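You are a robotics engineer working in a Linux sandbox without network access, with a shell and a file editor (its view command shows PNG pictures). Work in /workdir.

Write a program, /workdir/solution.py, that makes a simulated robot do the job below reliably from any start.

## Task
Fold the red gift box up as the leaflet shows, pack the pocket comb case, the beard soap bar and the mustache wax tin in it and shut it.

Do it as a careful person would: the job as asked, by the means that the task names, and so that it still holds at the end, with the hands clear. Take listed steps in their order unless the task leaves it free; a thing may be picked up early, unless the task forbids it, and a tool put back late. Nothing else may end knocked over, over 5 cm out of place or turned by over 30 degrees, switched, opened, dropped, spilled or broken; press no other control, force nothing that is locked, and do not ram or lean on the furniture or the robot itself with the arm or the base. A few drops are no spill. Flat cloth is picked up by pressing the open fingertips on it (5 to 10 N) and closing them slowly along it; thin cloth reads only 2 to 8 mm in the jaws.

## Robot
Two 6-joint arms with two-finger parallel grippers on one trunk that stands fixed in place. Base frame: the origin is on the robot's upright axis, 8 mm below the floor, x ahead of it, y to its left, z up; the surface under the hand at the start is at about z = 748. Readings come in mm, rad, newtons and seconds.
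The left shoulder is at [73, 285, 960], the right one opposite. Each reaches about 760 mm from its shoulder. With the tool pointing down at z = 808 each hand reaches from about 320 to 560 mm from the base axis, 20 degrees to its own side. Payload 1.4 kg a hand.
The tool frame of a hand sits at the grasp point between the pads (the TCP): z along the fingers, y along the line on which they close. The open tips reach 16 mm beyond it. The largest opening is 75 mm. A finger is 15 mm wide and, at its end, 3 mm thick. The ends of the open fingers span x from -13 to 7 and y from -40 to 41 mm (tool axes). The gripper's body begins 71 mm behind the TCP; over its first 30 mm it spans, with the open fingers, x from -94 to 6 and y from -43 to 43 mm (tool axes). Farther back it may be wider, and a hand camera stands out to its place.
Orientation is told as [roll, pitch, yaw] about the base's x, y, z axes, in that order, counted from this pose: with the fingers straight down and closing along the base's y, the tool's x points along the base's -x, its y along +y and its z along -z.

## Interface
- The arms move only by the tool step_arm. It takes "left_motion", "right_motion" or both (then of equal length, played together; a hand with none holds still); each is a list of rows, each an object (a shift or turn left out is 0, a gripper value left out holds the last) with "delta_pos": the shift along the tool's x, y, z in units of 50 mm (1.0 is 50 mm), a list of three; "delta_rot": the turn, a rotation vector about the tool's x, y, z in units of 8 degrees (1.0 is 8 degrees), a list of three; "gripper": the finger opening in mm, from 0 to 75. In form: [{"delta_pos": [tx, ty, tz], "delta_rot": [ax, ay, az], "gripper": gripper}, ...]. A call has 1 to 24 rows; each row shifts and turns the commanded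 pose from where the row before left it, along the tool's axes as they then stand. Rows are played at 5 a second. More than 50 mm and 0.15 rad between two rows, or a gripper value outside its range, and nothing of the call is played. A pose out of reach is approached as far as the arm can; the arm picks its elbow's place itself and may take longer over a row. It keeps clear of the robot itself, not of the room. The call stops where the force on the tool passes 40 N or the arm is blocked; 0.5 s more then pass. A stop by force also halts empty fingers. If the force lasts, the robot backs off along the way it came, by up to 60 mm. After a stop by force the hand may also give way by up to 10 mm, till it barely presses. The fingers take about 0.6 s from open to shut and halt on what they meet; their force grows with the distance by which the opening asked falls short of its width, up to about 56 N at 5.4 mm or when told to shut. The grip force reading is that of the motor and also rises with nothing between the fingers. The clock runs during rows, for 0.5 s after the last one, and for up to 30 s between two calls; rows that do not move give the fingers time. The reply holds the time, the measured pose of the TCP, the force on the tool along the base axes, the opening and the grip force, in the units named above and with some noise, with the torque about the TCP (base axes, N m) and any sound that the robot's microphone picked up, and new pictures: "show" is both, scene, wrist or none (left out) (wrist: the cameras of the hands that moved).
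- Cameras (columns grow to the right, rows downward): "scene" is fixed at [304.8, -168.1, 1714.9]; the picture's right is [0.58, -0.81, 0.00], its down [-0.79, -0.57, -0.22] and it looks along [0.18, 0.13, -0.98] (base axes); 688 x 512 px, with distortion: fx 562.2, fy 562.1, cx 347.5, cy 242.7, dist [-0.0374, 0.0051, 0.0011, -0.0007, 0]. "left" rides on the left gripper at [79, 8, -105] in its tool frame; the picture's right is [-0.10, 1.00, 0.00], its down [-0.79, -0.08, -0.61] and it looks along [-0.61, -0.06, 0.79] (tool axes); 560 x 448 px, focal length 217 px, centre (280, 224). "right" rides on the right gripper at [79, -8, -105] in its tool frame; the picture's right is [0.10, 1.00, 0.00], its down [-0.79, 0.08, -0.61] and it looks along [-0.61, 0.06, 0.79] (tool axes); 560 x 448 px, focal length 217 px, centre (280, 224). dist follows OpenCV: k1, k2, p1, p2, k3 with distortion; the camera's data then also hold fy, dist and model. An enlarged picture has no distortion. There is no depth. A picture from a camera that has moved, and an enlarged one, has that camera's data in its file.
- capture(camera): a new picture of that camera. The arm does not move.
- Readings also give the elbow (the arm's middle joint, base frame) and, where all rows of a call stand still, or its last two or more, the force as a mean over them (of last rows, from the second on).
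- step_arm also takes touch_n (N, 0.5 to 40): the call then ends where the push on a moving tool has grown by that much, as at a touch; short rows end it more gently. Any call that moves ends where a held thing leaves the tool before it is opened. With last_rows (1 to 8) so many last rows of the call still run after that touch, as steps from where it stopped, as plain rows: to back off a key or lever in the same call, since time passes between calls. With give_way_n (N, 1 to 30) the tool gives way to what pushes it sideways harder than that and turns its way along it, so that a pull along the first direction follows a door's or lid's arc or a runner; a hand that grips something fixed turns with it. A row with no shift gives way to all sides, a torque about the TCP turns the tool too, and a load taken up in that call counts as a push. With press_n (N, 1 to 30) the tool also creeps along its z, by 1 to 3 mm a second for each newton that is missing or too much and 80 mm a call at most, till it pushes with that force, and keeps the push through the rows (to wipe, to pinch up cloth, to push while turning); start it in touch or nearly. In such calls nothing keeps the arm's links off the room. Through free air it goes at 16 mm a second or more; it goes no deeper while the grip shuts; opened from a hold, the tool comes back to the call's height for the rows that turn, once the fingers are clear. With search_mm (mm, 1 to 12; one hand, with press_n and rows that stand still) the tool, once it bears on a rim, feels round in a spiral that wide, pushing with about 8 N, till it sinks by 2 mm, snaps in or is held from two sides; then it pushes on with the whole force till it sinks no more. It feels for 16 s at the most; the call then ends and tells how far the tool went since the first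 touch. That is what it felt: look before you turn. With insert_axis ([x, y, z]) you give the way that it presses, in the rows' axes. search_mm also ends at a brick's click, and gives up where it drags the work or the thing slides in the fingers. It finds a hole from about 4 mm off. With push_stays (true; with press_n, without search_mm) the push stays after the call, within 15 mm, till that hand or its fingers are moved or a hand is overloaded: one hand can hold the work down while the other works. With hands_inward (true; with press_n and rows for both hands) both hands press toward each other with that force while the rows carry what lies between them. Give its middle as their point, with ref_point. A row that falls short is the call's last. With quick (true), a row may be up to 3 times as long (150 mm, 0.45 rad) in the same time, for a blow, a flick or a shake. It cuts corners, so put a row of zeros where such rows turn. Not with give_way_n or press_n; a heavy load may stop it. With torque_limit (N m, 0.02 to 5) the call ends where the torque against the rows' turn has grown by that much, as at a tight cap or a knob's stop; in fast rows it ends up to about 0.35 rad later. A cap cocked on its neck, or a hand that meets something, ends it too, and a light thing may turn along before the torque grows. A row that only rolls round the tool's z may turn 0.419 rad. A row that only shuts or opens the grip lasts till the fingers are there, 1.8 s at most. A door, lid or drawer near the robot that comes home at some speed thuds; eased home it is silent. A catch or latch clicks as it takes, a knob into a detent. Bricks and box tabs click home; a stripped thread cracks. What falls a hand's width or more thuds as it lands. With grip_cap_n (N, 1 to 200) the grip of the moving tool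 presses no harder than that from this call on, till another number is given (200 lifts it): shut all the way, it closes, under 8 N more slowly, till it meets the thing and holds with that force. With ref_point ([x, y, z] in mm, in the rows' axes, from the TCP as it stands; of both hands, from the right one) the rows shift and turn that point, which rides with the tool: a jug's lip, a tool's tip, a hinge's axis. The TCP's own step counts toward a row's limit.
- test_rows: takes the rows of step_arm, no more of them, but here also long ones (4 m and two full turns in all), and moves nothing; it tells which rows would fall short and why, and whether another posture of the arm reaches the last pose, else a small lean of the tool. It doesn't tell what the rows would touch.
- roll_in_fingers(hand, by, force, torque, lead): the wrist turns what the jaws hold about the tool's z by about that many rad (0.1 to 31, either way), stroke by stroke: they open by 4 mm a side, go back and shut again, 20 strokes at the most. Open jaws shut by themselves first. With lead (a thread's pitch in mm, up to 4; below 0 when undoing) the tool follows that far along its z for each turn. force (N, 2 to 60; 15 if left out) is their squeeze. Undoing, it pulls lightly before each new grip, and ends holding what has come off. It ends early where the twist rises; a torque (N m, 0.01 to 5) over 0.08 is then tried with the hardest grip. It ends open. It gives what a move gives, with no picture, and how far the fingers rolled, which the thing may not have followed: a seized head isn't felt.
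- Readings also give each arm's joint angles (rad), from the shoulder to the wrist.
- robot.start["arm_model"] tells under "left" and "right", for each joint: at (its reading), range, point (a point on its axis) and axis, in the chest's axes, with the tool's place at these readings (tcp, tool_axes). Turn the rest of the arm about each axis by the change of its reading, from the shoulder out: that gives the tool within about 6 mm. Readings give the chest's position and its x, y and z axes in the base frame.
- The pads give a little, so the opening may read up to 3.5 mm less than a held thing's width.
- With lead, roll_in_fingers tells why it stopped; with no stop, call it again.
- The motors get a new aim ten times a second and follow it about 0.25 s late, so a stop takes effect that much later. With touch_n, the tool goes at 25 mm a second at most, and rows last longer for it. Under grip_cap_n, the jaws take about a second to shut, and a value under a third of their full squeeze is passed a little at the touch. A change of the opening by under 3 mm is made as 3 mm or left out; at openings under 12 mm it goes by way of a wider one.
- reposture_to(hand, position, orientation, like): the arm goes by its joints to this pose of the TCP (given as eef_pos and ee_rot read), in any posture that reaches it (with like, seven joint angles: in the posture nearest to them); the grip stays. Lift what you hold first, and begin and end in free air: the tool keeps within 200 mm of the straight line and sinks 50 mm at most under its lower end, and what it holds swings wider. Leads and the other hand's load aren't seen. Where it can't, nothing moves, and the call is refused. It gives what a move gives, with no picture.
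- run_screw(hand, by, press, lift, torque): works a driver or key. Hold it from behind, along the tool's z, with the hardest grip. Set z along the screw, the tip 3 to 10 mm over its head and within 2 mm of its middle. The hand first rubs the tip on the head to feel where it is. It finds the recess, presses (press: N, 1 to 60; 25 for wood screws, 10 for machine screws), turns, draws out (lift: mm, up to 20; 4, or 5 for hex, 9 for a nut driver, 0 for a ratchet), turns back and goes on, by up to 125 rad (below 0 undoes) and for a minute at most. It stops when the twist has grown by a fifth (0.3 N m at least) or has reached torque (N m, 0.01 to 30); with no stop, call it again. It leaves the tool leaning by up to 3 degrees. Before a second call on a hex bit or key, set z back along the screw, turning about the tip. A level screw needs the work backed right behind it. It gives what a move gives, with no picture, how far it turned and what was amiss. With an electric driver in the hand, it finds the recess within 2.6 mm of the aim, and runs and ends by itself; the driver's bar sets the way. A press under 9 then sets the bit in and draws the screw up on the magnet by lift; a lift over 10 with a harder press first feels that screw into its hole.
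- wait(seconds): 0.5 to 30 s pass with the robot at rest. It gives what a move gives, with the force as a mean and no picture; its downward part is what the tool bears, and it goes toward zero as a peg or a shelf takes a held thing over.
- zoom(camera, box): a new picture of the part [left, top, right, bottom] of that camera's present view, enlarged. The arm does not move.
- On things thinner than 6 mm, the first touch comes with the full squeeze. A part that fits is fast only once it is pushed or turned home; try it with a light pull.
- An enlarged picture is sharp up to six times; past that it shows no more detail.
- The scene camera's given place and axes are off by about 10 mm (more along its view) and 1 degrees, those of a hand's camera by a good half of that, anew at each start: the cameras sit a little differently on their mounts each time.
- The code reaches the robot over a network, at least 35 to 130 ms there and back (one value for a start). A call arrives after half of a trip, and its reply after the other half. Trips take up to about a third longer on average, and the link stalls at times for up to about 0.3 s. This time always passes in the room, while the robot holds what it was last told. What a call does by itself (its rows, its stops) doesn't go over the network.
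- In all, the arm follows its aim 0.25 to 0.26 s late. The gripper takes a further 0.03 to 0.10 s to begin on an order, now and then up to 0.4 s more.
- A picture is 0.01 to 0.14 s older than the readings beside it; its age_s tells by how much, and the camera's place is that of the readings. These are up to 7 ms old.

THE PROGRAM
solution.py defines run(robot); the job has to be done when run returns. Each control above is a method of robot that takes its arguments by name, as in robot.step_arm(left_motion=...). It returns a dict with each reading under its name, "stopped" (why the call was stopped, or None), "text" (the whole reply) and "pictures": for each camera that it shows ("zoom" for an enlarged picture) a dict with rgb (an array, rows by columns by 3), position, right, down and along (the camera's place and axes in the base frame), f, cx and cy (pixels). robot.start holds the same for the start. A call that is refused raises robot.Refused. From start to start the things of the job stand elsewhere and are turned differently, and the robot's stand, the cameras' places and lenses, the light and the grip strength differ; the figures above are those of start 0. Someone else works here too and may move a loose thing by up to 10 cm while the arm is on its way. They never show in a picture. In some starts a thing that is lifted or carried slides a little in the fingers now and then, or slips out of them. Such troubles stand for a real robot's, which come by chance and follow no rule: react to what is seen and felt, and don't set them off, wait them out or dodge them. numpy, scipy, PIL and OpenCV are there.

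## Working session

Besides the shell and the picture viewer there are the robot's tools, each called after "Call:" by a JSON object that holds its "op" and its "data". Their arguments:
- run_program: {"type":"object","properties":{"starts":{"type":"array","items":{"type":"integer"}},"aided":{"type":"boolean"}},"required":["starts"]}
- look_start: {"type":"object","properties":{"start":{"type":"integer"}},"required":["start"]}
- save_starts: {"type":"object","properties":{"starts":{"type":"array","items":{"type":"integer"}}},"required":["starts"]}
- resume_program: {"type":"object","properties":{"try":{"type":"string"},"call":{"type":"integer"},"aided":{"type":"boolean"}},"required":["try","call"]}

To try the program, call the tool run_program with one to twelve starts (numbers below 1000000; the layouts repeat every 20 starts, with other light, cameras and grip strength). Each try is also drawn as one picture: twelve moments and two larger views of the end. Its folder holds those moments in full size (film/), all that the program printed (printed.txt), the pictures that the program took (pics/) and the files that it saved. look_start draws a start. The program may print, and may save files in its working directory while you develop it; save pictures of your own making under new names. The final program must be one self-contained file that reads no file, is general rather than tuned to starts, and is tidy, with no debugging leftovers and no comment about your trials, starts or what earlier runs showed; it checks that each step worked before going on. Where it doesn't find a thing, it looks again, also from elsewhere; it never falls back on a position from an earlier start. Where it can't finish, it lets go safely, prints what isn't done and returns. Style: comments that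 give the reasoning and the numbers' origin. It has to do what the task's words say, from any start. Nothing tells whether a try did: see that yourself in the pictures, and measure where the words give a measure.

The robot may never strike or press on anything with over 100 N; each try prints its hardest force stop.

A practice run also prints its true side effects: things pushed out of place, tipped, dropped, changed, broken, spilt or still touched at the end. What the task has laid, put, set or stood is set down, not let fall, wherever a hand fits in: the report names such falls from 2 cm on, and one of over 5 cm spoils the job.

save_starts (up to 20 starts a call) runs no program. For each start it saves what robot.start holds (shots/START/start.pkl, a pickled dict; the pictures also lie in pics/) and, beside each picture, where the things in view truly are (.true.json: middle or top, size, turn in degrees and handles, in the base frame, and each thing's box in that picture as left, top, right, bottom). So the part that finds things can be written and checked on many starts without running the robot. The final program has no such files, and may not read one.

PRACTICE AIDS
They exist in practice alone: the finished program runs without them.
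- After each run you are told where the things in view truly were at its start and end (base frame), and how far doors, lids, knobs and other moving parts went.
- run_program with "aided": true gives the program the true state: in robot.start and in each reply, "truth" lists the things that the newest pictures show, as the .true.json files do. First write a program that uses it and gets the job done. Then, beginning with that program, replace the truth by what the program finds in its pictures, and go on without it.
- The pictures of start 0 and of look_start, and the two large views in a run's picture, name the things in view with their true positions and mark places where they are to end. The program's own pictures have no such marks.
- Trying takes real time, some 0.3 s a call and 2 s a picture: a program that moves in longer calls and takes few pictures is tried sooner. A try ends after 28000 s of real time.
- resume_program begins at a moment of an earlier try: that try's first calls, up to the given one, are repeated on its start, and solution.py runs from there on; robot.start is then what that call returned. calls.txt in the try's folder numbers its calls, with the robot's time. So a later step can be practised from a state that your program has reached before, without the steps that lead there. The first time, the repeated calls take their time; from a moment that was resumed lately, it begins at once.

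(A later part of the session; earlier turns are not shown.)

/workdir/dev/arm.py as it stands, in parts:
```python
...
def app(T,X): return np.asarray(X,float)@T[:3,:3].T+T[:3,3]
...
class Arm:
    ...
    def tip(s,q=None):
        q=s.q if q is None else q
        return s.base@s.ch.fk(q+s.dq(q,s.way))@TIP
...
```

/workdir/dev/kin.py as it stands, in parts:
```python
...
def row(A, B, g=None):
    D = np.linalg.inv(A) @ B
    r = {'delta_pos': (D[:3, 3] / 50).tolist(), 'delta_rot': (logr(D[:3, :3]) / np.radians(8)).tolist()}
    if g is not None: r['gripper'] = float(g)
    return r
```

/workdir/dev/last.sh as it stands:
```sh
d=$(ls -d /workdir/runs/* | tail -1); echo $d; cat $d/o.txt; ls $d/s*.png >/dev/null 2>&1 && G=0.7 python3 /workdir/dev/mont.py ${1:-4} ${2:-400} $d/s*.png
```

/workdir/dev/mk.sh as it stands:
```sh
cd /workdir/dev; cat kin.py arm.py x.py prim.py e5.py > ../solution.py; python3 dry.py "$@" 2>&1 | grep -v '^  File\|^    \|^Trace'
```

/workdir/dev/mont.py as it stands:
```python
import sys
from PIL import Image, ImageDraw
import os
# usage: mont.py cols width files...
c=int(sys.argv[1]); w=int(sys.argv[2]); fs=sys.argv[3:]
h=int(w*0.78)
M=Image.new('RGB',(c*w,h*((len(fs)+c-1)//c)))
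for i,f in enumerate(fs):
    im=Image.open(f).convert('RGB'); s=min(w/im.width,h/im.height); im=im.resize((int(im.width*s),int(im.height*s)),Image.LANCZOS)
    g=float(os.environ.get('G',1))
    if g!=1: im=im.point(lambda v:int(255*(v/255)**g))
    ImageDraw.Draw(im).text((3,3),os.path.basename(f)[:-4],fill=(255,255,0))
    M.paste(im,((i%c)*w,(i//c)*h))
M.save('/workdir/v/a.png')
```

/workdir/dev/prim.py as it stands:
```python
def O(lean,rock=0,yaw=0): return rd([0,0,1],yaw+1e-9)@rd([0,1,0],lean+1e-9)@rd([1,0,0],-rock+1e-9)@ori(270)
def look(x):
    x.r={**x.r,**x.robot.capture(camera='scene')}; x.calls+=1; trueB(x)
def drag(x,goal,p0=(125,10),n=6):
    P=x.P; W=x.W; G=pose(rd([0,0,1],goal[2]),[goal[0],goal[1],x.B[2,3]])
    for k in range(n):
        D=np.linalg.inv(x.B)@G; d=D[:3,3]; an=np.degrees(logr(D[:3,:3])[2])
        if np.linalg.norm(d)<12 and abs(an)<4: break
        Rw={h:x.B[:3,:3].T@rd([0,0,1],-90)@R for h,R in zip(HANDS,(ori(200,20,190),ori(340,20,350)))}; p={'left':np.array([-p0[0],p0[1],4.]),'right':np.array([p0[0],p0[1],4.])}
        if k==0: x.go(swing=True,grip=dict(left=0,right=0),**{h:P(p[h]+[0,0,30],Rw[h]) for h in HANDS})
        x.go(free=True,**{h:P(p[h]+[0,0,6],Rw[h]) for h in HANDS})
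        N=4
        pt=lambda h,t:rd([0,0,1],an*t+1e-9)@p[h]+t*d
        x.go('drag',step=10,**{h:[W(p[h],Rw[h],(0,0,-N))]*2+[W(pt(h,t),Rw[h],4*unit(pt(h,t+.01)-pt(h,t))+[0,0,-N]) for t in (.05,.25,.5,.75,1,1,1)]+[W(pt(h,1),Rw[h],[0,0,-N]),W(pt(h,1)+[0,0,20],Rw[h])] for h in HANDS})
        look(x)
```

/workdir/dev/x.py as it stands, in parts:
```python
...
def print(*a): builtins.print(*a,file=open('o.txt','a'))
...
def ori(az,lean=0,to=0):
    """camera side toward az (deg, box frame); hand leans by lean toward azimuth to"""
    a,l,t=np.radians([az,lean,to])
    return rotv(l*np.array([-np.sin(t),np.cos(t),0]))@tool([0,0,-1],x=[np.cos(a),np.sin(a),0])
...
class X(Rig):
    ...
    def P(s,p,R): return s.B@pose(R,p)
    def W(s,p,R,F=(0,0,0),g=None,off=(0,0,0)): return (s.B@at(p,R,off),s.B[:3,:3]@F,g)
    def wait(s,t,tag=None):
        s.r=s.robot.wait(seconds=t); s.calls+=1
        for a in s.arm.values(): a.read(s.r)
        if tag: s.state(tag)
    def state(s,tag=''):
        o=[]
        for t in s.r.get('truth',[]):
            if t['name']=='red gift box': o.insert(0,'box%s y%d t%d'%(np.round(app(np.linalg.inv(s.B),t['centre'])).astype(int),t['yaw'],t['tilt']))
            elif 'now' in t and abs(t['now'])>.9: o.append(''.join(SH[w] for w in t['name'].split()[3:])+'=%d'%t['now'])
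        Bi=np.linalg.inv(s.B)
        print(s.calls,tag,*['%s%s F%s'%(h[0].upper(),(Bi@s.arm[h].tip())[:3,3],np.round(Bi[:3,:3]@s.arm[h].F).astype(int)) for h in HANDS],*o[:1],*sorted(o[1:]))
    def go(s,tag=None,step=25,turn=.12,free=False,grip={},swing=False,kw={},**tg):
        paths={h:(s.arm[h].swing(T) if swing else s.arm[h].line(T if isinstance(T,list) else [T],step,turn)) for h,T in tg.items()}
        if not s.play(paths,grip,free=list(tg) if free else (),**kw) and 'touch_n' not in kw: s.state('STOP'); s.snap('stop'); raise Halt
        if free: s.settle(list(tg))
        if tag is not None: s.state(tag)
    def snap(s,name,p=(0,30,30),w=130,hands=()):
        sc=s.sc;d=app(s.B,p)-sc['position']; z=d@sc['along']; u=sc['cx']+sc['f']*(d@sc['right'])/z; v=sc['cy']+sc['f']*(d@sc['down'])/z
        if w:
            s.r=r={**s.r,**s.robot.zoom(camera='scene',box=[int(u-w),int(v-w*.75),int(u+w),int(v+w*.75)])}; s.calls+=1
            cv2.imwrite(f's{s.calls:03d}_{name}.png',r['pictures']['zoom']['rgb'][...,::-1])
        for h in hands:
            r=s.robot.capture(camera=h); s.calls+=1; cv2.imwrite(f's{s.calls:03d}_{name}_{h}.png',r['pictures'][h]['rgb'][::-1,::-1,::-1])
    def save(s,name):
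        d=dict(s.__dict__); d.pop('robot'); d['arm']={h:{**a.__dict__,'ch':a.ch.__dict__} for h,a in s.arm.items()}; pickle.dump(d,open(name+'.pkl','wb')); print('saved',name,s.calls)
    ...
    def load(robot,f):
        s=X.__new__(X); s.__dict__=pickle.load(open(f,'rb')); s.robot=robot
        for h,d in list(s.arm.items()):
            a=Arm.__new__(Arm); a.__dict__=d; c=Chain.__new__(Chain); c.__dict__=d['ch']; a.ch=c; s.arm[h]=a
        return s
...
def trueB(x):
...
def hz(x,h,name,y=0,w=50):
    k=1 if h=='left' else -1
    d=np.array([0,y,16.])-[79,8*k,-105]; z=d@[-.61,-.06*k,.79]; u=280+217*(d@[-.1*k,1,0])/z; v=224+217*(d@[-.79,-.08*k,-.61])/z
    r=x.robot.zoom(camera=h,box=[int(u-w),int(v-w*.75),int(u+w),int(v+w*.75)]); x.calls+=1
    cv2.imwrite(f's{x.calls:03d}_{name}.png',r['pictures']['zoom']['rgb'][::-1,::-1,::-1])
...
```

View /workdir/v/a.png

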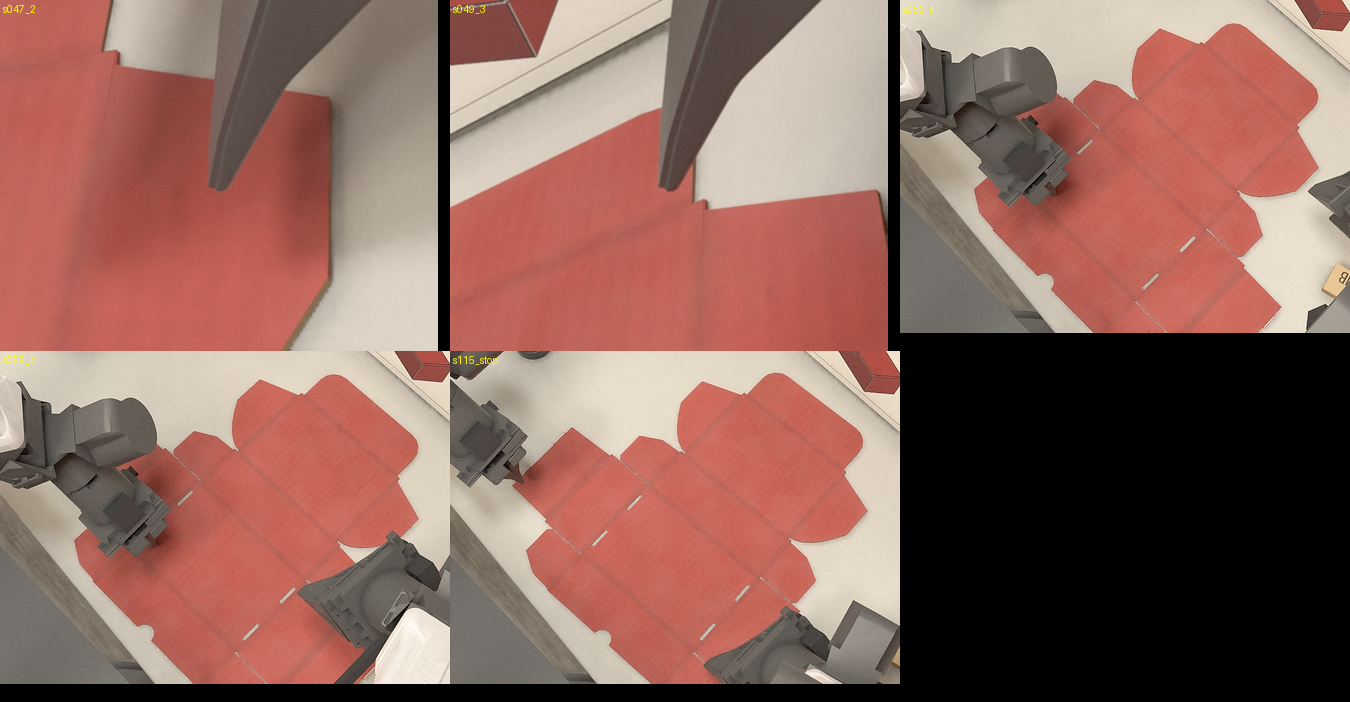

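```bash
cd /workdir/dev; cat >> prim.py <<'EOF'
def angs(x): return {t['name'][13:]:t['now'] for t in x.r['truth'] if 'now' in t}
EOF
cat > e5.py <<'EOF'
def run(robot):
    x=X.load(robot,'/workdir/runs/021_start2/a.pkl'); P=x.P; W=x.W
    x.go(right=P([260,-40,60],O(20)),kw=dict(show='both'))
    rng=np.random.default_rng(0); a=x.arm['right']; Bi=np.linalg.inv(x.B)
    V=[(75,3,-2,-4,4,3),(40,8,-2,-4,4,3),(40,8,-2,-4,4,7),(75,3,-20,-4,4,3),(75,3,-20,-4,4,7),(75,3,-20,-4,7,5),(75,3,-20,-4,2.5,3),(75,3,-20,-30,4,3),(75,3,-20,10,4,3),(75,3,15,5,4,3),(75,3,0,0,4,3),
       (0,0,-2,-4,4,3),(0,5,-20,-4,4,3),(0,-3,-10,-45,4,3)]
    for g,lean,rock,yaw,N,D in V:
        R=O(lean,rock,yaw); off=(6 if rock<0 else -6 if rock>0 else 0,-g/2 if g else 3,0); o=[]
        for k in range(5):
            v=rng.uniform(-6,0); Q=lambda u,z,F=(0,0,0):W([u,v,z],R,F,g,off)
            x.go(right=[Q(216,16),Q(211,6)],free=True)
            x.go(step=4,right=[Q(210,0,(0,0,-D))]*2+[Q(207,0,(-N-.6*D,0,-D))]*2+[Q(207,0,(-N,0,-D))]); p=app(Bi@a.tip(),off)
            x.go(step=3,right=[Q(207,0,(-N,0,0)),Q(206.5,12,(-N,0,0))]); A=angs(x)
            h=(A.get('right outer wall',0)*118+A.get('right wall top',0)*60+A.get('right inner wall',0)*56)/57.3
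            o.append('(%.1f %.1f) %2.0f'%(p[0],p[2],h))
        print(g,lean,rock,yaw,N,D,' | ',*o)
    x.state()
EOF
cat kin.py arm.py x.py prim.py e5.py > ../solution.py
```

```text
(no output)
```

Call:
{"op": "resume_program", "data": {"try": "runs/021_start2", "call": 41, "aided": true}}

```text
start 2: the program crashed; ended at 191 s after 104 calls; force stops 0; side effects: gift box is still touched; picture: runs/023_start2/film.png
truly, at the start (base frame, mm): red gift box middle [294.0, -11.0, 740.0], turned -96.0 degrees; pocket comb case middle [451.0, -274.0, 747.0], turned 103.0 degrees; red gift box inside top [298.0, -12.0, 741.0], turned -96.0 degrees; beard soap bar middle [376.0, -442.0, 749.0], turned -41.0 degrees; mustache wax tin middle [416.0, 338.0, 748.0], turned 178.0 degrees; red gift box front wall middle [210.0, -2.0, 740.0], turned to 0.0 degrees (shut 90.0, open 0.0); red gift box left outer wall middle [306.0, 106.0, 740.0], turned to -0.0 degrees (shut 90.0, open 0.0); red gift box left front ear middle [223.0, 107.0, 740.0], turned to -0.0 degrees (shut 90.0, open 0.0); red gift box left wall top middle [310.0, 137.0, 740.0], turned to 0.0 degrees (shut 90.0, open 0.0); red gift box right wall top middle [279.0, -159.0, 740.0], turned to 0.0 degrees (shut 90.0, open 0.0); red gift box right inner wall middle [276.0, -190.0, 740.0], turned to 0.0 degrees (shut 90.0, open 0.0); red gift box back wall middle [379.0, -20.0, 740.0], turned to -0.0 degrees (shut 90.0, open 0.0); red gift box right outer wall middle [282.0, -128.0, 740.0], turned to -0.0 degrees (shut 90.0, open 0.0); red gift box left back ear middle [389.0, 90.0, 740.0], turned to 0.0 degrees (shut 90.0, open 0.0); red gift box left inner wall middle [313.0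, 167.0, 740.0], turned to 0.0 degrees (shut 90.0, open 0.0); red gift box right back ear middle [366.0, -130.0, 740.0], turned to 0.0 degrees (shut 90.0, open 0.0)
truly, at the end (base frame, mm): red gift box middle [328.0, -1.0, 740.0], turned -88.0 degrees; pocket comb case middle [451.0, -274.0, 747.0], turned 103.0 degrees; red gift box inside top [332.0, -1.0, 741.0], turned -88.0 degrees; beard soap bar middle [376.0, -442.0, 749.0], turned -41.0 degrees; mustache wax tin middle [416.0, 338.0, 748.0], turned 178.0 degrees; red gift box right inner wall middle [334.0, -180.0, 741.0], turned to 0.9 degrees (shut 90.0, open 0.0); red gift box right wall top middle [333.0, -149.0, 740.0], turned to 0.8 degrees (shut 90.0, open 0.0); red gift box left outer wall middle [324.0, 117.0, 740.0], turned to 0.0 degrees (shut 90.0, open 0.0); red gift box left front ear middle [241.0, 107.0, 740.0], turned to 0.0 degrees (shut 90.0, open 0.0); red gift box right outer wall middle [332.0, -118.0, 740.0], turned to -0.0 degrees (shut 90.0, open 0.0); red gift box left wall top middle [323.0, 148.0, 740.0], turned to 0.2 degrees (shut 90.0, open 0.0); red gift box front wall middle [243.0, -4.0, 740.0], turned to 0.0 degrees (shut 90.0, open 0.0); red gift box right front ear middle [248.0, -114.0, 740.0], turned to 0.0 degrees (shut 90.0, open 0.0); red gift box left inner wall middle [322.0, 179.0, 741.0], turned to -0.0 degrees (shut 90.0, open 0.0); red gift box right back ear middle [415.0, -108.0, 740.0], turned to 0.0 degrees (shut 90.0, open 0.0); red gift box left back ear middle [407.0, 113.0, 740.0], turned to 0.0 degrees (shut 90.0, open 0.0)
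truly, parts that move: red gift box front wall turns from 90 (shut) to 0 (open) degrees: 0 at the start, 0 to 0 on the way, 0 at the end; red gift box left outer wall turns from 90 (shut) to 0 (open) degrees: -0 at the start, -0 to -0 on the way, 0 at the end; red gift box left front ear turns from 90 (shut) to 0 (open) degrees: -0 at the start, -0 to -0 on the way, 0 at the end; red gift box left wall top turns from 90 (shut) to 0 (open) degrees: 0 at the start, 0 to 0.2 on the way, 0.2 at the end; red gift box right wall top turns from 90 (shut) to 0 (open) degrees: 0 at the start, 0 to 3.9 on the way, 0.8 at the end; red gift box right inner wall turns from 90 (shut) to 0 (open) degrees: 0 at the start, 0 to 3.7 on the way, 0.9 at the end; red gift box back wall turns from 90 (shut) to 0 (open) degrees: -0 at the start, -0 to -0 on the way, -0 at the end; red gift box right outer wall turns from 90 (shut) to 0 (open) degrees: -0 at the start, -0 to 3.5 on the way, -0 at the end
Traceback (most recent call last):
  File "solution.py", line 246, in run
    x.go(step=4,right=[Q(210,0,(0,0,-D))]*2+[Q(207,0,(-N-.6*D,0,-D))]*2+[Q(207,0,(-N,0,-D))]); p=app(Bi@a.tip(),off)
    ~~~~^^^^^^^^^^^^^^^^^^^^^^^^^^^^^^^^^^^^^^^^^^^^^^^^^^^^^^^^^^^^^^^^^^^^^^^^^^^^^^^^^^^^^
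  File "solution.py", line 180, in go
    if not s.play(paths,grip,free=list(tg) if free else (),**kw) and 'touch_n' not in kw: s.state('STOP'); s.snap('stop'); raise Halt
                                                                                                                           ^^^^^^^^^^
<run_path>.Halt
```

```bash
cd /workdir; sh dev/last.sh 3 450
```

```text
/workdir/runs/023_start2
75 3 -2 -4 4 3  |  (206.6 0.2) 11 (205.7 0.4) 13 (205.7 0.5) 13 (205.6 0.3) 14 (207.4 0.1) 13
40 8 -2 -4 4 3  |  (205.4 0.7) 12 (209.5 0.5) 13 (210.1 0.6) 13 (205.5 0.8) 12 (205.4 0.5) 12
40 8 -2 -4 4 7  |  (210.7 0.5) 13 (212.0 0.1) 13 (211.5 0.0) 12 (208.6 -0.1) 13 (211.5 0.2) 13
75 3 -20 -4 4 3  |  (206.6 0.9) 12 (208.2 1.1) 12 (206.5 1.2) 12 (208.9 1.0) 13 (208.1 0.9) 13
  !! 144 ["right hand out of reach, approached as far as the arm can: row 3 (row 3: the arm would meet the robot's body; short by 8.0 mm and 0.017 rad)"]
144 STOP L[-66.5 -40.8   2.7] F[-2 -1 22] R[177.2  -2.2   4.5] F[-1 -1  6] box[-1  4  1] y-88 t0
```

```bash
cd /workdir
cd dev; sed -i 's/        N=4$/        N=8/; s/,4\*unit(pt/,.5*N*unit(pt/' prim.py; cat > e5.py <<'EOF'
def run(robot):
    x=X.load(robot,'/workdir/runs/021_start2/a.pkl'); P=x.P; W=x.W
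    off=(7,-20,0); R=O(7,-2,-4)
    def arc(t,R,N=3,u=129.5,r=116,off=off,d=0,D=0):
        x.ang={'back':t}; c,s=np.cos(np.radians(t)),np.sin(np.radians(t))
        return W([u,56+r*c+d*s,r*s-d*c],R,(-N,0,-D),off=off)
    x.go(right=W([134,172,6],R,off=off),free=True,kw=dict(show='scene'))
    x.go('edge',step=4,right=[arc(0,R,0,132.5,D=3)]*2+[arc(0,R,5,D=3)]*2+[arc(0,R,3.5,D=3)])
    x.go('1',step=3,right=[arc(0,R,3.5),arc(6,R,3.5)])
    x.go('2',step=5,right=arc(18,O(15,0,4))); hz(x,'right','2',-20)
    x.go('3',step=10,right=[arc(30,O(35,-5,4),2),arc(45,O(40,-15,4),1.5)]); hz(x,'right','3',-20)
    x.wait(3)
    x.go('rel',right=arc(40,O(40,-15,4),0,180))
    x.snap('a')
    x.save('b')
    R=O(45,-5); A=lambda t,u=108,D=0:arc(t,R,0,u,122,(5,0,0),3,D)
    x.go('under',right=[A(7,170),A(7)],grip=dict(right=0))
    for t in (30,60,90,108):
        x.go('t%d'%t,step=15,right=[A(t-15),A(t)])
    x.wait(5)
    x.snap('b')
    x.go('rel',step=15,right=[A(90),A(75),A(55),A(55,180)])
    RL=ori(180,40,190)
    x.go('leave',left=[W([-68,-42,3],RL),W([-80,-42,20],RL),W([-160,-20,35],RL)],right=A(90,220))
    x.save('c')
    look(x); drag(x,(385,0,-90),(170,-10))
    x.go(swing=True,left=P([-65,-35,25],RL),right=A(80,220)[0])
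    x.go(left=P([-65,-35,10],RL),free=True)
    x.go('hold',step=4,left=[W([-65,-35,3],RL,(0,0,-3))]*3+[W([-65,-35,3],RL,(0,0,-10))])
    x.go('in',right=[A(48,180),A(48)])
    x.save('d')
    x.go('t108',step=15,right=[A(65),A(80),A(95),A(108,D=1.5)],kw=dict(show='scene'))
    x.go('leave',left=[W([-65,-35,3],RL),W([-80,-35,20],RL),W([-190,-35,25],RL)])
    for t in (125,145,168):
        x.go('t%d'%t,step=15,right=[A(t-10,D=1.5),A(t,D=1.5)])
    x.wait(10,'held'); x.snap('c')
    x.go('rel',step=15,right=[A(t) for t in (150,135,120,105,90)]+[A(85,180)])
    x.snap('d'); x.state(); x.save('e')
EOF
sh mk.sh | grep -v '^[a-z0-9]* rows'
```

```text
(no output)
```

Call:
{"op": "resume_program", "data": {"try": "runs/021_start2", "call": 41, "aided": true}}

```text
start 2: the program ran to its end; ended at 132 s after 45 calls; force stops 0; side effects: none; picture: runs/024_start2/film.png
truly, at the start (base frame, mm): red gift box middle [294.0, -11.0, 740.0], turned -96.0 degrees; pocket comb case middle [451.0, -274.0, 747.0], turned 103.0 degrees; red gift box inside top [298.0, -12.0, 741.0], turned -96.0 degrees; beard soap bar middle [376.0, -442.0, 749.0], turned -41.0 degrees; mustache wax tin middle [416.0, 338.0, 748.0], turned 178.0 degrees; red gift box front wall middle [210.0, -2.0, 740.0], turned to 0.0 degrees (shut 90.0, open 0.0); red gift box left outer wall middle [306.0, 106.0, 740.0], turned to -0.0 degrees (shut 90.0, open 0.0); red gift box left front ear middle [223.0, 107.0, 740.0], turned to -0.0 degrees (shut 90.0, open 0.0); red gift box left wall top middle [310.0, 137.0, 740.0], turned to 0.0 degrees (shut 90.0, open 0.0); red gift box right wall top middle [279.0, -159.0, 740.0], turned to 0.0 degrees (shut 90.0, open 0.0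); red gift box right inner wall middle [276.0, -190.0, 740.0], turned to 0.0 degrees (shut 90.0, open 0.0); red gift box back wall middle [379.0, -20.0, 740.0], turned to -0.0 degrees (shut 90.0, open 0.0); red gift box right outer wall middle [282.0, -128.0, 740.0], turned to -0.0 degrees (shut 90.0, open 0.0); red gift box left back ear middle [389.0, 90.0, 740.0], turned to 0.0 degrees (shut 90.0, open 0.0); red gift box left inner wall middle [313.0, 167.0, 740.0], turned to 0.0 degrees (shut 90.0, open 0.0); red gift box right back ear middle [366.0, -130.0, 740.0], turned to 0.0 degrees (shut 90.0, open 0.0)
truly, at the end (base frame, mm): red gift box middle [380.0, 0.0, 740.0], turned -90.0 degrees; pocket comb case middle [451.0, -274.0, 747.0], turned 103.0 degrees; red gift box inside top [384.0, 0.0, 741.0], turned -90.0 degrees; beard soap bar middle [376.0, -442.0, 749.0], turned -41.0 degrees; mustache wax tin middle [416.0, 338.0, 748.0], turned 178.0 degrees; red gift box left inner wall middle [378.0, 180.0, 740.0], turned to 0.1 degrees (shut 90.0, open 0.0); red gift box left wall top middle [378.0, 149.0, 740.0], turned to -0.1 degrees (shut 90.0, open 0.0); red gift box left outer wall middle [379.0, 118.0, 740.0], turned to 0.0 degrees (shut 90.0, open 0.0); red gift box left front ear middle [295.0, 110.0, 740.0], turned to 0.0 degrees (shut 90.0, open 0.0); red gift box right inner wall middle [381.0, -179.0, 740.0], turned to 0.0 degrees (shut 90.0, open 0.0); red gift box right back ear middle [464.0, -110.0, 740.0], turned to 0.0 degrees (shut 90.0, open 0.0); red gift box right wall top middle [381.0, -149.0, 740.0], turned to -0.0 degrees (shut 90.0, open 0.0); red gift box left back ear middle [462.0, 111.0, 740.0], turned to 0.0 degrees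 (shut 90.0, open 0.0); red gift box right outer wall middle [381.0, -117.0, 740.0], turned to 0.0 degrees (shut 90.0, open 0.0); red gift box right lid wing middle [551.0, -100.0, 740.0], turned to 0.0 degrees (shut 90.0, open 0.0); red gift box front wall middle [295.0, -1.0, 740.0], turned to 0.0 degrees (shut 90.0, open 0.0)
truly, parts that move: red gift box front wall turns from 90 (shut) to 0 (open) degrees: 0 at the start, 0 to 0 on the way, 0 at the end; red gift box left outer wall turns from 90 (shut) to 0 (open) degrees: -0 at the start, -0 to -0 on the way, 0 at the end; red gift box left front ear turns from 90 (shut) to 0 (open) degrees: -0 at the start, -0 to -0 on the way, 0 at the end; red gift box left wall top turns from 90 (shut) to 0 (open) degrees: 0 at the start, -0.1 to 0.2 on the way, -0.1 at the end; red gift box right wall top turns from 90 (shut) to 0 (open) degrees: 0 at the start, 0 to 0.3 on the way, -0 at the end; red gift box right inner wall turns from 90 (shut) to 0 (open) degrees: 0 at the start, 0 to 0 on the way, 0 at the end; red gift box back wall turns from 90 (shut) to 0 (open) degrees: -0 at the start, -0 to -0 on the way, -0 at the end; red gift box right outer wall turns from 90 (shut) to 0 (open) degrees: -0 at the start, -0 to -0 on the way, 0 at the end
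```

```bash
cd /workdir; sh dev/last.sh 3 450
```

```text
/workdir/runs/024_start2
43 edge L[-68.8 -42.1   1.3] F[-2 -1 24] R[106.1 179.7   2.7] F[2 0 4] box[-1  1  1] y-89 t0
44 1 L[-68.8 -42.    1.3] F[-2 -1 25] R[ 90.2 183.5  16.8] F[ 0  0 -1] box[-2  2  1] y-89 t0
45 2 L[-68.7 -42.    1.4] F[-4 -1 25] R[ 89.7 169.9  41.9] F[ 0 -2 -1] box[-2  2  1] y-89 t0
47 3 L[-68.7 -42.    1.4] F[-2 -1 25] R[109.3 142.1  97.7] F[-1  2 -1] box[-1  2  1] y-89 t0
50 rel L[-68.6 -42.    1.4] F[-2 -2 23] R[165.2 150.3  89.4] F[0 0 0] box[-1  2  1] y-89 t0
saved b 51
52 under L[-68.5 -41.9   1.4] F[-2 -2 24] R[110.5 183.4  15.3] F[ 0  2 -1] box[-1  2  1] y-89 t0
53 t30 L[-68.5 -41.9   1.4] F[-3 -2 24] R[107.6 167.6  57.6] F[0 2 0] box[-1  2  1] y-89 t0
54 t60 L[-68.5 -41.9   1.4] F[-2 -1 25] R[106.4 125.2 104.3] F[ 0  2 -1] box[-1  2  1] y-89 t0
55 t90 L[-68.5 -41.9   1.4] F[-2 -2 24] R[107.6  64.  124.3] F[1 1 0] box[-1  2  1] y-89 t0
56 t108 L[-68.4 -41.9   1.6] F[-3 -2 23] R[107.8  25.  119.1] F[1 2 0] box[-1  2  1] y-89 t0
59 rel L[-68.3 -41.8   1.6] F[-3 -2 24] R[177.2 131.5  98.8] F[ 0 -3 -1] box[-1  2  1] y-89 t0
60 leave L[-159.4  -18.2   37.5] F[ 0 -1  0] R[219.5  64.4 124.1] F[ 0  1 -1] box[-2  1  1] y-89 t0
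saved c 60
B [324.9   0.4 739. ] -88.68064845633278
68 drag L[-168.1   53.3   26.2] F[ 1  0 -1] R[170.1  46.3  26.1] F[ 0  0 -2] box[ 2 54  1] y-89 t0
B [378.9   0.3 739. ] -89.29388152978244
76 hold L[-67.9 -40.3   4.4] F[-2 -2 17] R[219.2  83.6 119. ] F[ 0 -2  0] box[0 0 1] y-89 t0
77 in L[-67.8 -40.4   4.4] F[-1 -2 16] R[109.9 143.7  88.1] F[0 1 0] box[0 0 1] y-89 t0
saved d 77
78 t108 L[-67.7 -40.4   4.4] F[-2 -2 17] R[110.2  24.8 112. ] F[0 3 0] box[0 0 1] y-89 t0
79 leave L[-190.9  -33.6   26.1] F[0 0 0] R[110.3  23.5 112.2] F[0 1 1] box[0 1 1] y-90 t0
80 t125 L[-191.1  -33.4   26.1] F[ 1  1 -1] R[110.4  -8.8  96.2] F[1 2 0] box[0 1 1] y-90 t0
81 t145 L[-191.1  -33.4   26.1] F[ 0 -1 -2] R[110.1 -39.3  68.9] F[0 1 1] box[0 1 1] y-90 t0
82 t168 L[-191.1  -33.4   26.1] F[ 0  0 -1] R[111. -61.  25.] F[1 1 0] box[0 1 1] y-90 t0
83 held L[-191.1  -33.4   26.1] F[ 0  0 -1] R[111.1 -61.   25. ] F[0 0 1] box[0 1 1] y-90 t0
85 rel L[-191.1  -33.4   26.1] F[ 1  0 -1] R[176.5  72.7 120.9] F[ 0 -1  0] box[0 1 1] y-90 t0
86  L[-191.1  -33.4   26.1] F[ 1  0 -1] R[176.5  72.7 120.9] F[ 0 -1  0] box[0 1 1] y-90 t0
saved e 86
```

View /workdir/v/a.png

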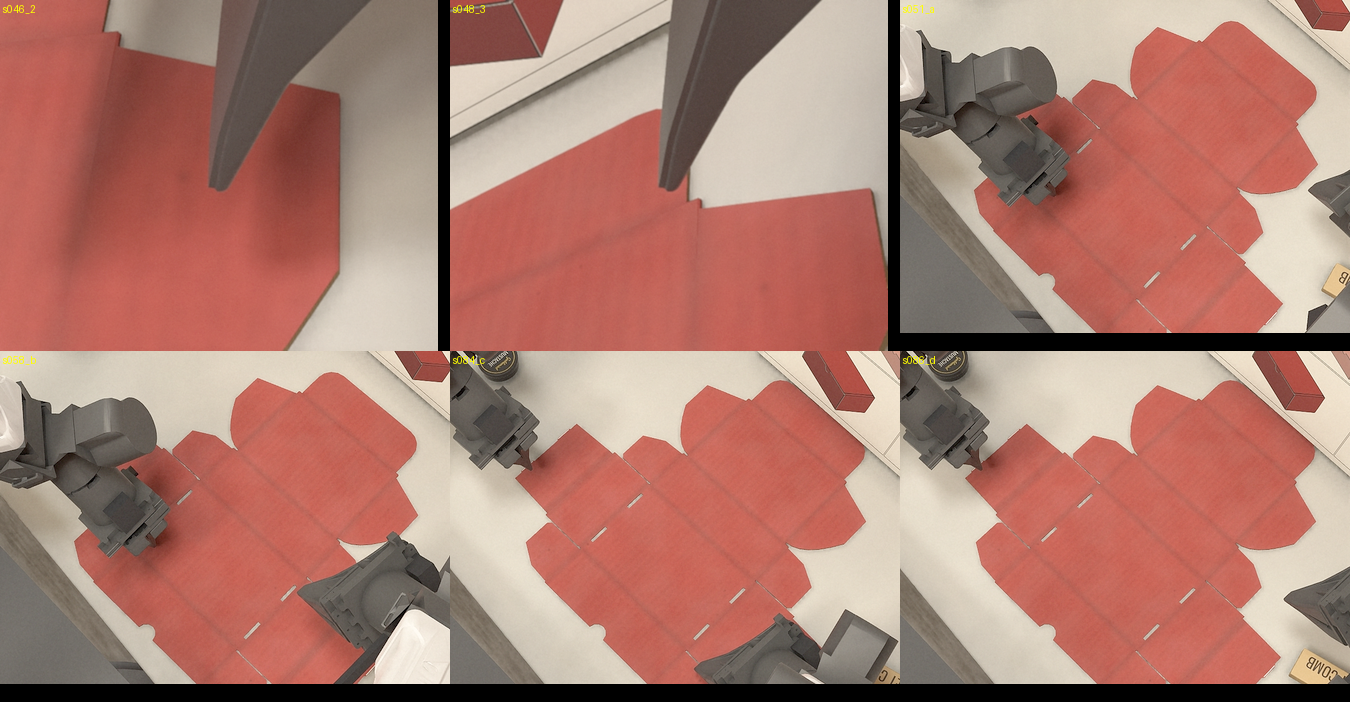

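```bash
cd /workdir/dev; cat > e5.py <<'EOF'
def run(robot):
    x=X.load(robot,'/workdir/runs/021_start2/a.pkl'); P=x.P; W=x.W
    RL=ori(180,40,190)
    x.go(left=[W([-68,-42,3],RL),W([-68,-42,15],RL),W([-20,30,10],RL)],free=True)
    x.go('hold',step=4,left=[W([-20,30,3],RL,(0,0,-3))]*3+[W([-20,30,3],RL,(0,0,-12))],kw=dict(show='both'))
    rng=np.random.default_rng(0); a=x.arm['right']
    V=[(75,3,-2,-4,4,3,172),(75,3,-20,-4,4,3,172),(75,3,-20,-4,4,3,190),(40,8,-20,-4,3,3,180)]
    for g,lean,rock,yaw,N,D,v in V:
        R=O(lean,rock,yaw); off=(6 if rock<0 else -6 if rock>0 else 0,-g/2 if g else 3,0); o=[]
        for k in range(3):
            Q=lambda u,z,F=(0,0,0):W([u-77.5,v,z],R,F,g,off); Bi=np.linalg.inv(x.B)
            x.go(right=[Q(216,16),Q(211,6)],free=True)
            x.go(step=4,right=[Q(210,0,(0,0,-D))]*2+[Q(207,0,(-N-.6*D,0,-D))]*2+[Q(207,0,(-N,0,-D))]); o=[app(Bi@a.tip(),off)]
            for z in (0,1.5,3,6,12):
                x.go(step=3,right=[Q(207,z,(-N,0,0))]); A=angs(x); o+=[app(Bi@a.tip(),off)[::2],A.get('back wall'),A.get('right lid wing')]
                if k==0 and z in (0,3): hz(x,'right','z%d'%z,-g/2,25)
            print(g,lean,rock,yaw,N,D,' | ',*o); trueB(x)
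    x.state()
EOF
cat kin.py arm.py x.py prim.py e5.py > ../solution.py
```

```text
(no output)
```

Call:
{"op": "resume_program", "data": {"try": "runs/021_start2", "call": 41, "aided": true}}

```text
start 2: the program ran to its end; ended at 186 s after 144 calls; force stops 0; side effects: gift box is still touched; gift box right dust is still touched; picture: runs/025_start2/film.png
truly, at the start (base frame, mm): red gift box middle [294.0, -11.0, 740.0], turned -96.0 degrees; pocket comb case middle [451.0, -274.0, 747.0], turned 103.0 degrees; red gift box inside top [298.0, -12.0, 741.0], turned -96.0 degrees; beard soap bar middle [376.0, -442.0, 749.0], turned -41.0 degrees; mustache wax tin middle [416.0, 338.0, 748.0], turned 178.0 degrees; red gift box front wall middle [210.0, -2.0, 740.0], turned to 0.0 degrees (shut 90.0, open 0.0); red gift box left outer wall middle [306.0, 106.0, 740.0], turned to -0.0 degrees (shut 90.0, open 0.0); red gift box left front ear middle [223.0, 107.0, 740.0], turned to -0.0 degrees (shut 90.0, open 0.0); red gift box left wall top middle [310.0, 137.0, 740.0], turned to 0.0 degrees (shut 90.0, open 0.0); red gift box right wall top middle [279.0, -159.0, 740.0], turned to 0.0 degrees (shut 90.0, open 0.0); red gift box right inner wall middle [276.0, -190.0, 740.0], turned to 0.0 degrees (shut 90.0, open 0.0); red gift box back wall middle [379.0, -20.0, 740.0], turned to -0.0 degrees (shut 90.0, open 0.0); red gift box right outer wall middle [282.0, -128.0, 740.0], turned to -0.0 degrees (shut 90.0, open 0.0); red gift box left back ear middle [389.0, 90.0, 740.0], turned to 0.0 degrees (shut 90.0, open 0.0); red gift box left inner wall middle [313.0, 167.0, 740.0], turned to 0.0 degrees (shut 90.0, open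 0.0); red gift box right back ear middle [366.0, -130.0, 740.0], turned to 0.0 degrees (shut 90.0, open 0.0)
truly, at the end (base frame, mm): red gift box middle [328.0, -2.0, 740.0], turned -85.0 degrees; pocket comb case middle [451.0, -274.0, 747.0], turned 103.0 degrees; red gift box inside top [332.0, -1.0, 741.0], turned -85.0 degrees; beard soap bar middle [376.0, -442.0, 749.0], turned -41.0 degrees; mustache wax tin middle [416.0, 338.0, 748.0], turned 178.0 degrees; red gift box right lid wing middle [506.0, -89.0, 744.0], turned to 5.3 degrees (shut 90.0, open 0.0); red gift box back wall middle [413.0, 5.0, 741.0], turned to 0.9 degrees (shut 90.0, open 0.0); red gift box left outer wall middle [318.0, 115.0, 740.0], turned to 0.0 degrees (shut 90.0, open 0.0); red gift box left back ear middle [402.0, 115.0, 741.0], turned to 0.0 degrees (shut 90.0, open 0.0); red gift box right back ear middle [420.0, -105.0, 741.0], turned to 0.0 degrees (shut 90.0, open 0.0); red gift box lid middle [496.0, 12.0, 742.0], turned to 0.0 degrees (shut 90.0, open 0.0); red gift box front wall middle [243.0, -9.0, 740.0], turned to 0.0 degrees (shut 90.0, open 0.0); red gift box left wall top middle [316.0, 147.0, 740.0], turned to 0.2 degrees (shut 90.0, open 0.0); red gift box tuck flap middle [577.0, 19.0, 744.0], turned to 0.0 degrees (shut 90.0, open 0.0); red gift box left front ear middle [236.0, 102.0, 740.0], turned to 0.0 degrees (shut 90.0, open 0.0); red gift box left inner wall middle [313.0, 177.0, 741.0], turned to -0.0 degrees (shut 90.0, open 0.0)
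truly, parts that move: red gift box front wall turns from 90 (shut) to 0 (open) degrees: 0 at the start, 0 to 0 on the way, 0 at the end; red gift box left outer wall turns from 90 (shut) to 0 (open) degrees: -0 at the start, -0 to -0 on the way, 0 at the end; red gift box left front ear turns from 90 (shut) to 0 (open) degrees: -0 at the start, -0 to -0 on the way, 0 at the end; red gift box left wall top turns from 90 (shut) to 0 (open) degrees: 0 at the start, 0 to 0.2 on the way, 0.2 at the end; red gift box right wall top turns from 90 (shut) to 0 (open) degrees: 0 at the start, 0 to 0 on the way, 0 at the end; red gift box right inner wall turns from 90 (shut) to 0 (open) degrees: 0 at the start, 0 to 0 on the way, 0 at the end; red gift box back wall turns from 90 (shut) to 0 (open) degrees: -0 at the start, -0 to 1.4 on the way, 0.9 at the end; red gift box right outer wall turns from 90 (shut) to 0 (open) degrees: -0 at the start, -0 to -0 on the way, 0 at the end
```

```bash
cd /workdir; sh dev/last.sh 4 350
```

```text
/workdir/runs/025_start2
47 hold L[-26.   26.6   3.6] F[-3 -2 18] R[121.4 178.9  50.9] F[ 0 -4  0] box[-1 -1  1] y-90 t0
75 3 -2 -4 4 3  |  [128.2 174.5  -0.4] [127.7   0.4] 0.0 -0.0 [128.2   4.7] 0.0 5.1 [127.3   4.6] 0.0 4.7 [127.2   7. ] 0.3 6.5 [127.2   9.8] 0.5 8.8
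B [323.8  -1.1 739. ] -89.73517891277724
75 3 -2 -4 4 3  |  [128.8 171.9   0. ] [129.1   0.5] 0.0 0.1 [128.7   1.5] 0.0 1.0 [129.    2.3] 0.0 2.1 [128.8   3.1] 0.0 3.0 [105.6  10.3] 0.0 0.8
B [324.   -1.1 739. ] -89.11144748670303
75 3 -2 -4 4 3  |  [118.8 172.5   1.5] [118.    2.4] -0.0 -0.0 [117.8   2.3] 0.0 -0.0 [107.2   2.9] 0.0 0.0 [106.1   6. ] 0.0 0.0 [106.9   8.3] 0.0 0.0
B [324.   -1.1 739. ] -89.11144748670303
75 3 -20 -4 4 3  |  [127.1 168.3   0.1] [126.9   0.6] 0.0 -0.0 [127.   1.] 0.0 0.1 [127.   2.] 0.0 1.0 [127.    2.4] 0.0 1.4 [126.1   8.1] 0.3 7.3
B [324.   -1.1 739. ] -89.11144748670303
75 3 -20 -4 4 3  |  [126.5 165.5  -0.1] [126.4   0.8] 0.0 0.4 [125.9   2.1] 0.0 1.3 [125.9   2. ] 0.0 1.3 [126.2   2.8] 0.0 1.9 [125.6   7.2] 0.1 7.0
B [324.9  -1.1 739. ] -88.86030306797501
75 3 -20 -4 4 3  |  [126.4 165.2  -0.1] [126.    0.8] 0.0 0.3 [126.2   0.9] 0.0 0.3 [126.2   1.2] 0.0 0.4 [126.3   1.7] 0.0 1.1 [125.9   6.3] 0.1 6.1
B [324.9  -1.3 739. ] -88.20088664853041
75 3 -20 -4 4 3  |  [126.8 185.   -0.4] [126.5   0.7] 0.0 0.5 [126.2   1. ] 0.0 0.5 [126.5   1. ] 0.0 0.5 [125.9   3.9] 0.0 2.8 [125.5   8.6] 1.0 6.3
B [325.8  -1.1 739. ] -87.73493926001014
75 3 -20 -4 4 3  |  [126.9 186.6   0.1] [127.    0.6] 0.0 0.4 [127.2   0.8] 0.0 0.4 [127.2   0.8] 0.0 0.4 [127.    1.5] 0.0 0.7 [126.3   7.2] 0.4 6.5
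B [325.9  -1.3 739. ] -87.52631911600385
75 3 -20 -4 4 3  |  [127.  186.9   0.1] [124.6   1.2] 0.0 0.6 [124.6   1.2] 0.0 0.6 [124.8   1.3] 0.0 0.6 [125.   4.] 0.0 3.4 [124.8   8.3] 0.9 6.0
B [327.   -1.3 739. ] -86.65443309119439
40 8 -20 -4 3 3  |  [130.4 176.5  -0.1] [124.6   0.9] 0.0 0.0 [124.6   1.2] 0.0 0.0 [124.4   1.4] 0.0 0.1 [124.3   3.8] 0.0 2.8 [124.4   9.2] 1.4 5.7
B [327.7  -1.8 739. ] -85.38899970737872
40 8 -20 -4 3 3  |  [127.8 177.2   0.1] [127.7   0.9] -0.0 0.4 [127.5   1.5] 0.0 0.7 [127.3   2.6] 0.0 1.7 [127.4   4.1] 0.0 3.3 [126.9   9.9] 1.2 6.9
B [328.   -1.8 739. ] -85.32275993584354
40 8 -20 -4 3 3  |  [127.9 174.9  -0.1] [127.6   1. ] 0.0 0.3 [127.4   1. ] 0.0 0.3 [127.6   1.3] 0.0 0.3 [127.7   2.8] 0.0 1.6 [127.5   7.7] 0.9 5.3
B [328.   -1.8 739. ] -85.32275993584354
185  L[-24.7  26.8   3.8] F[-4 -2 19] R[108.4 182.4  12.5] F[ 2  0 -1] box[0 0 1] y-85 t0 Rlg=5
```

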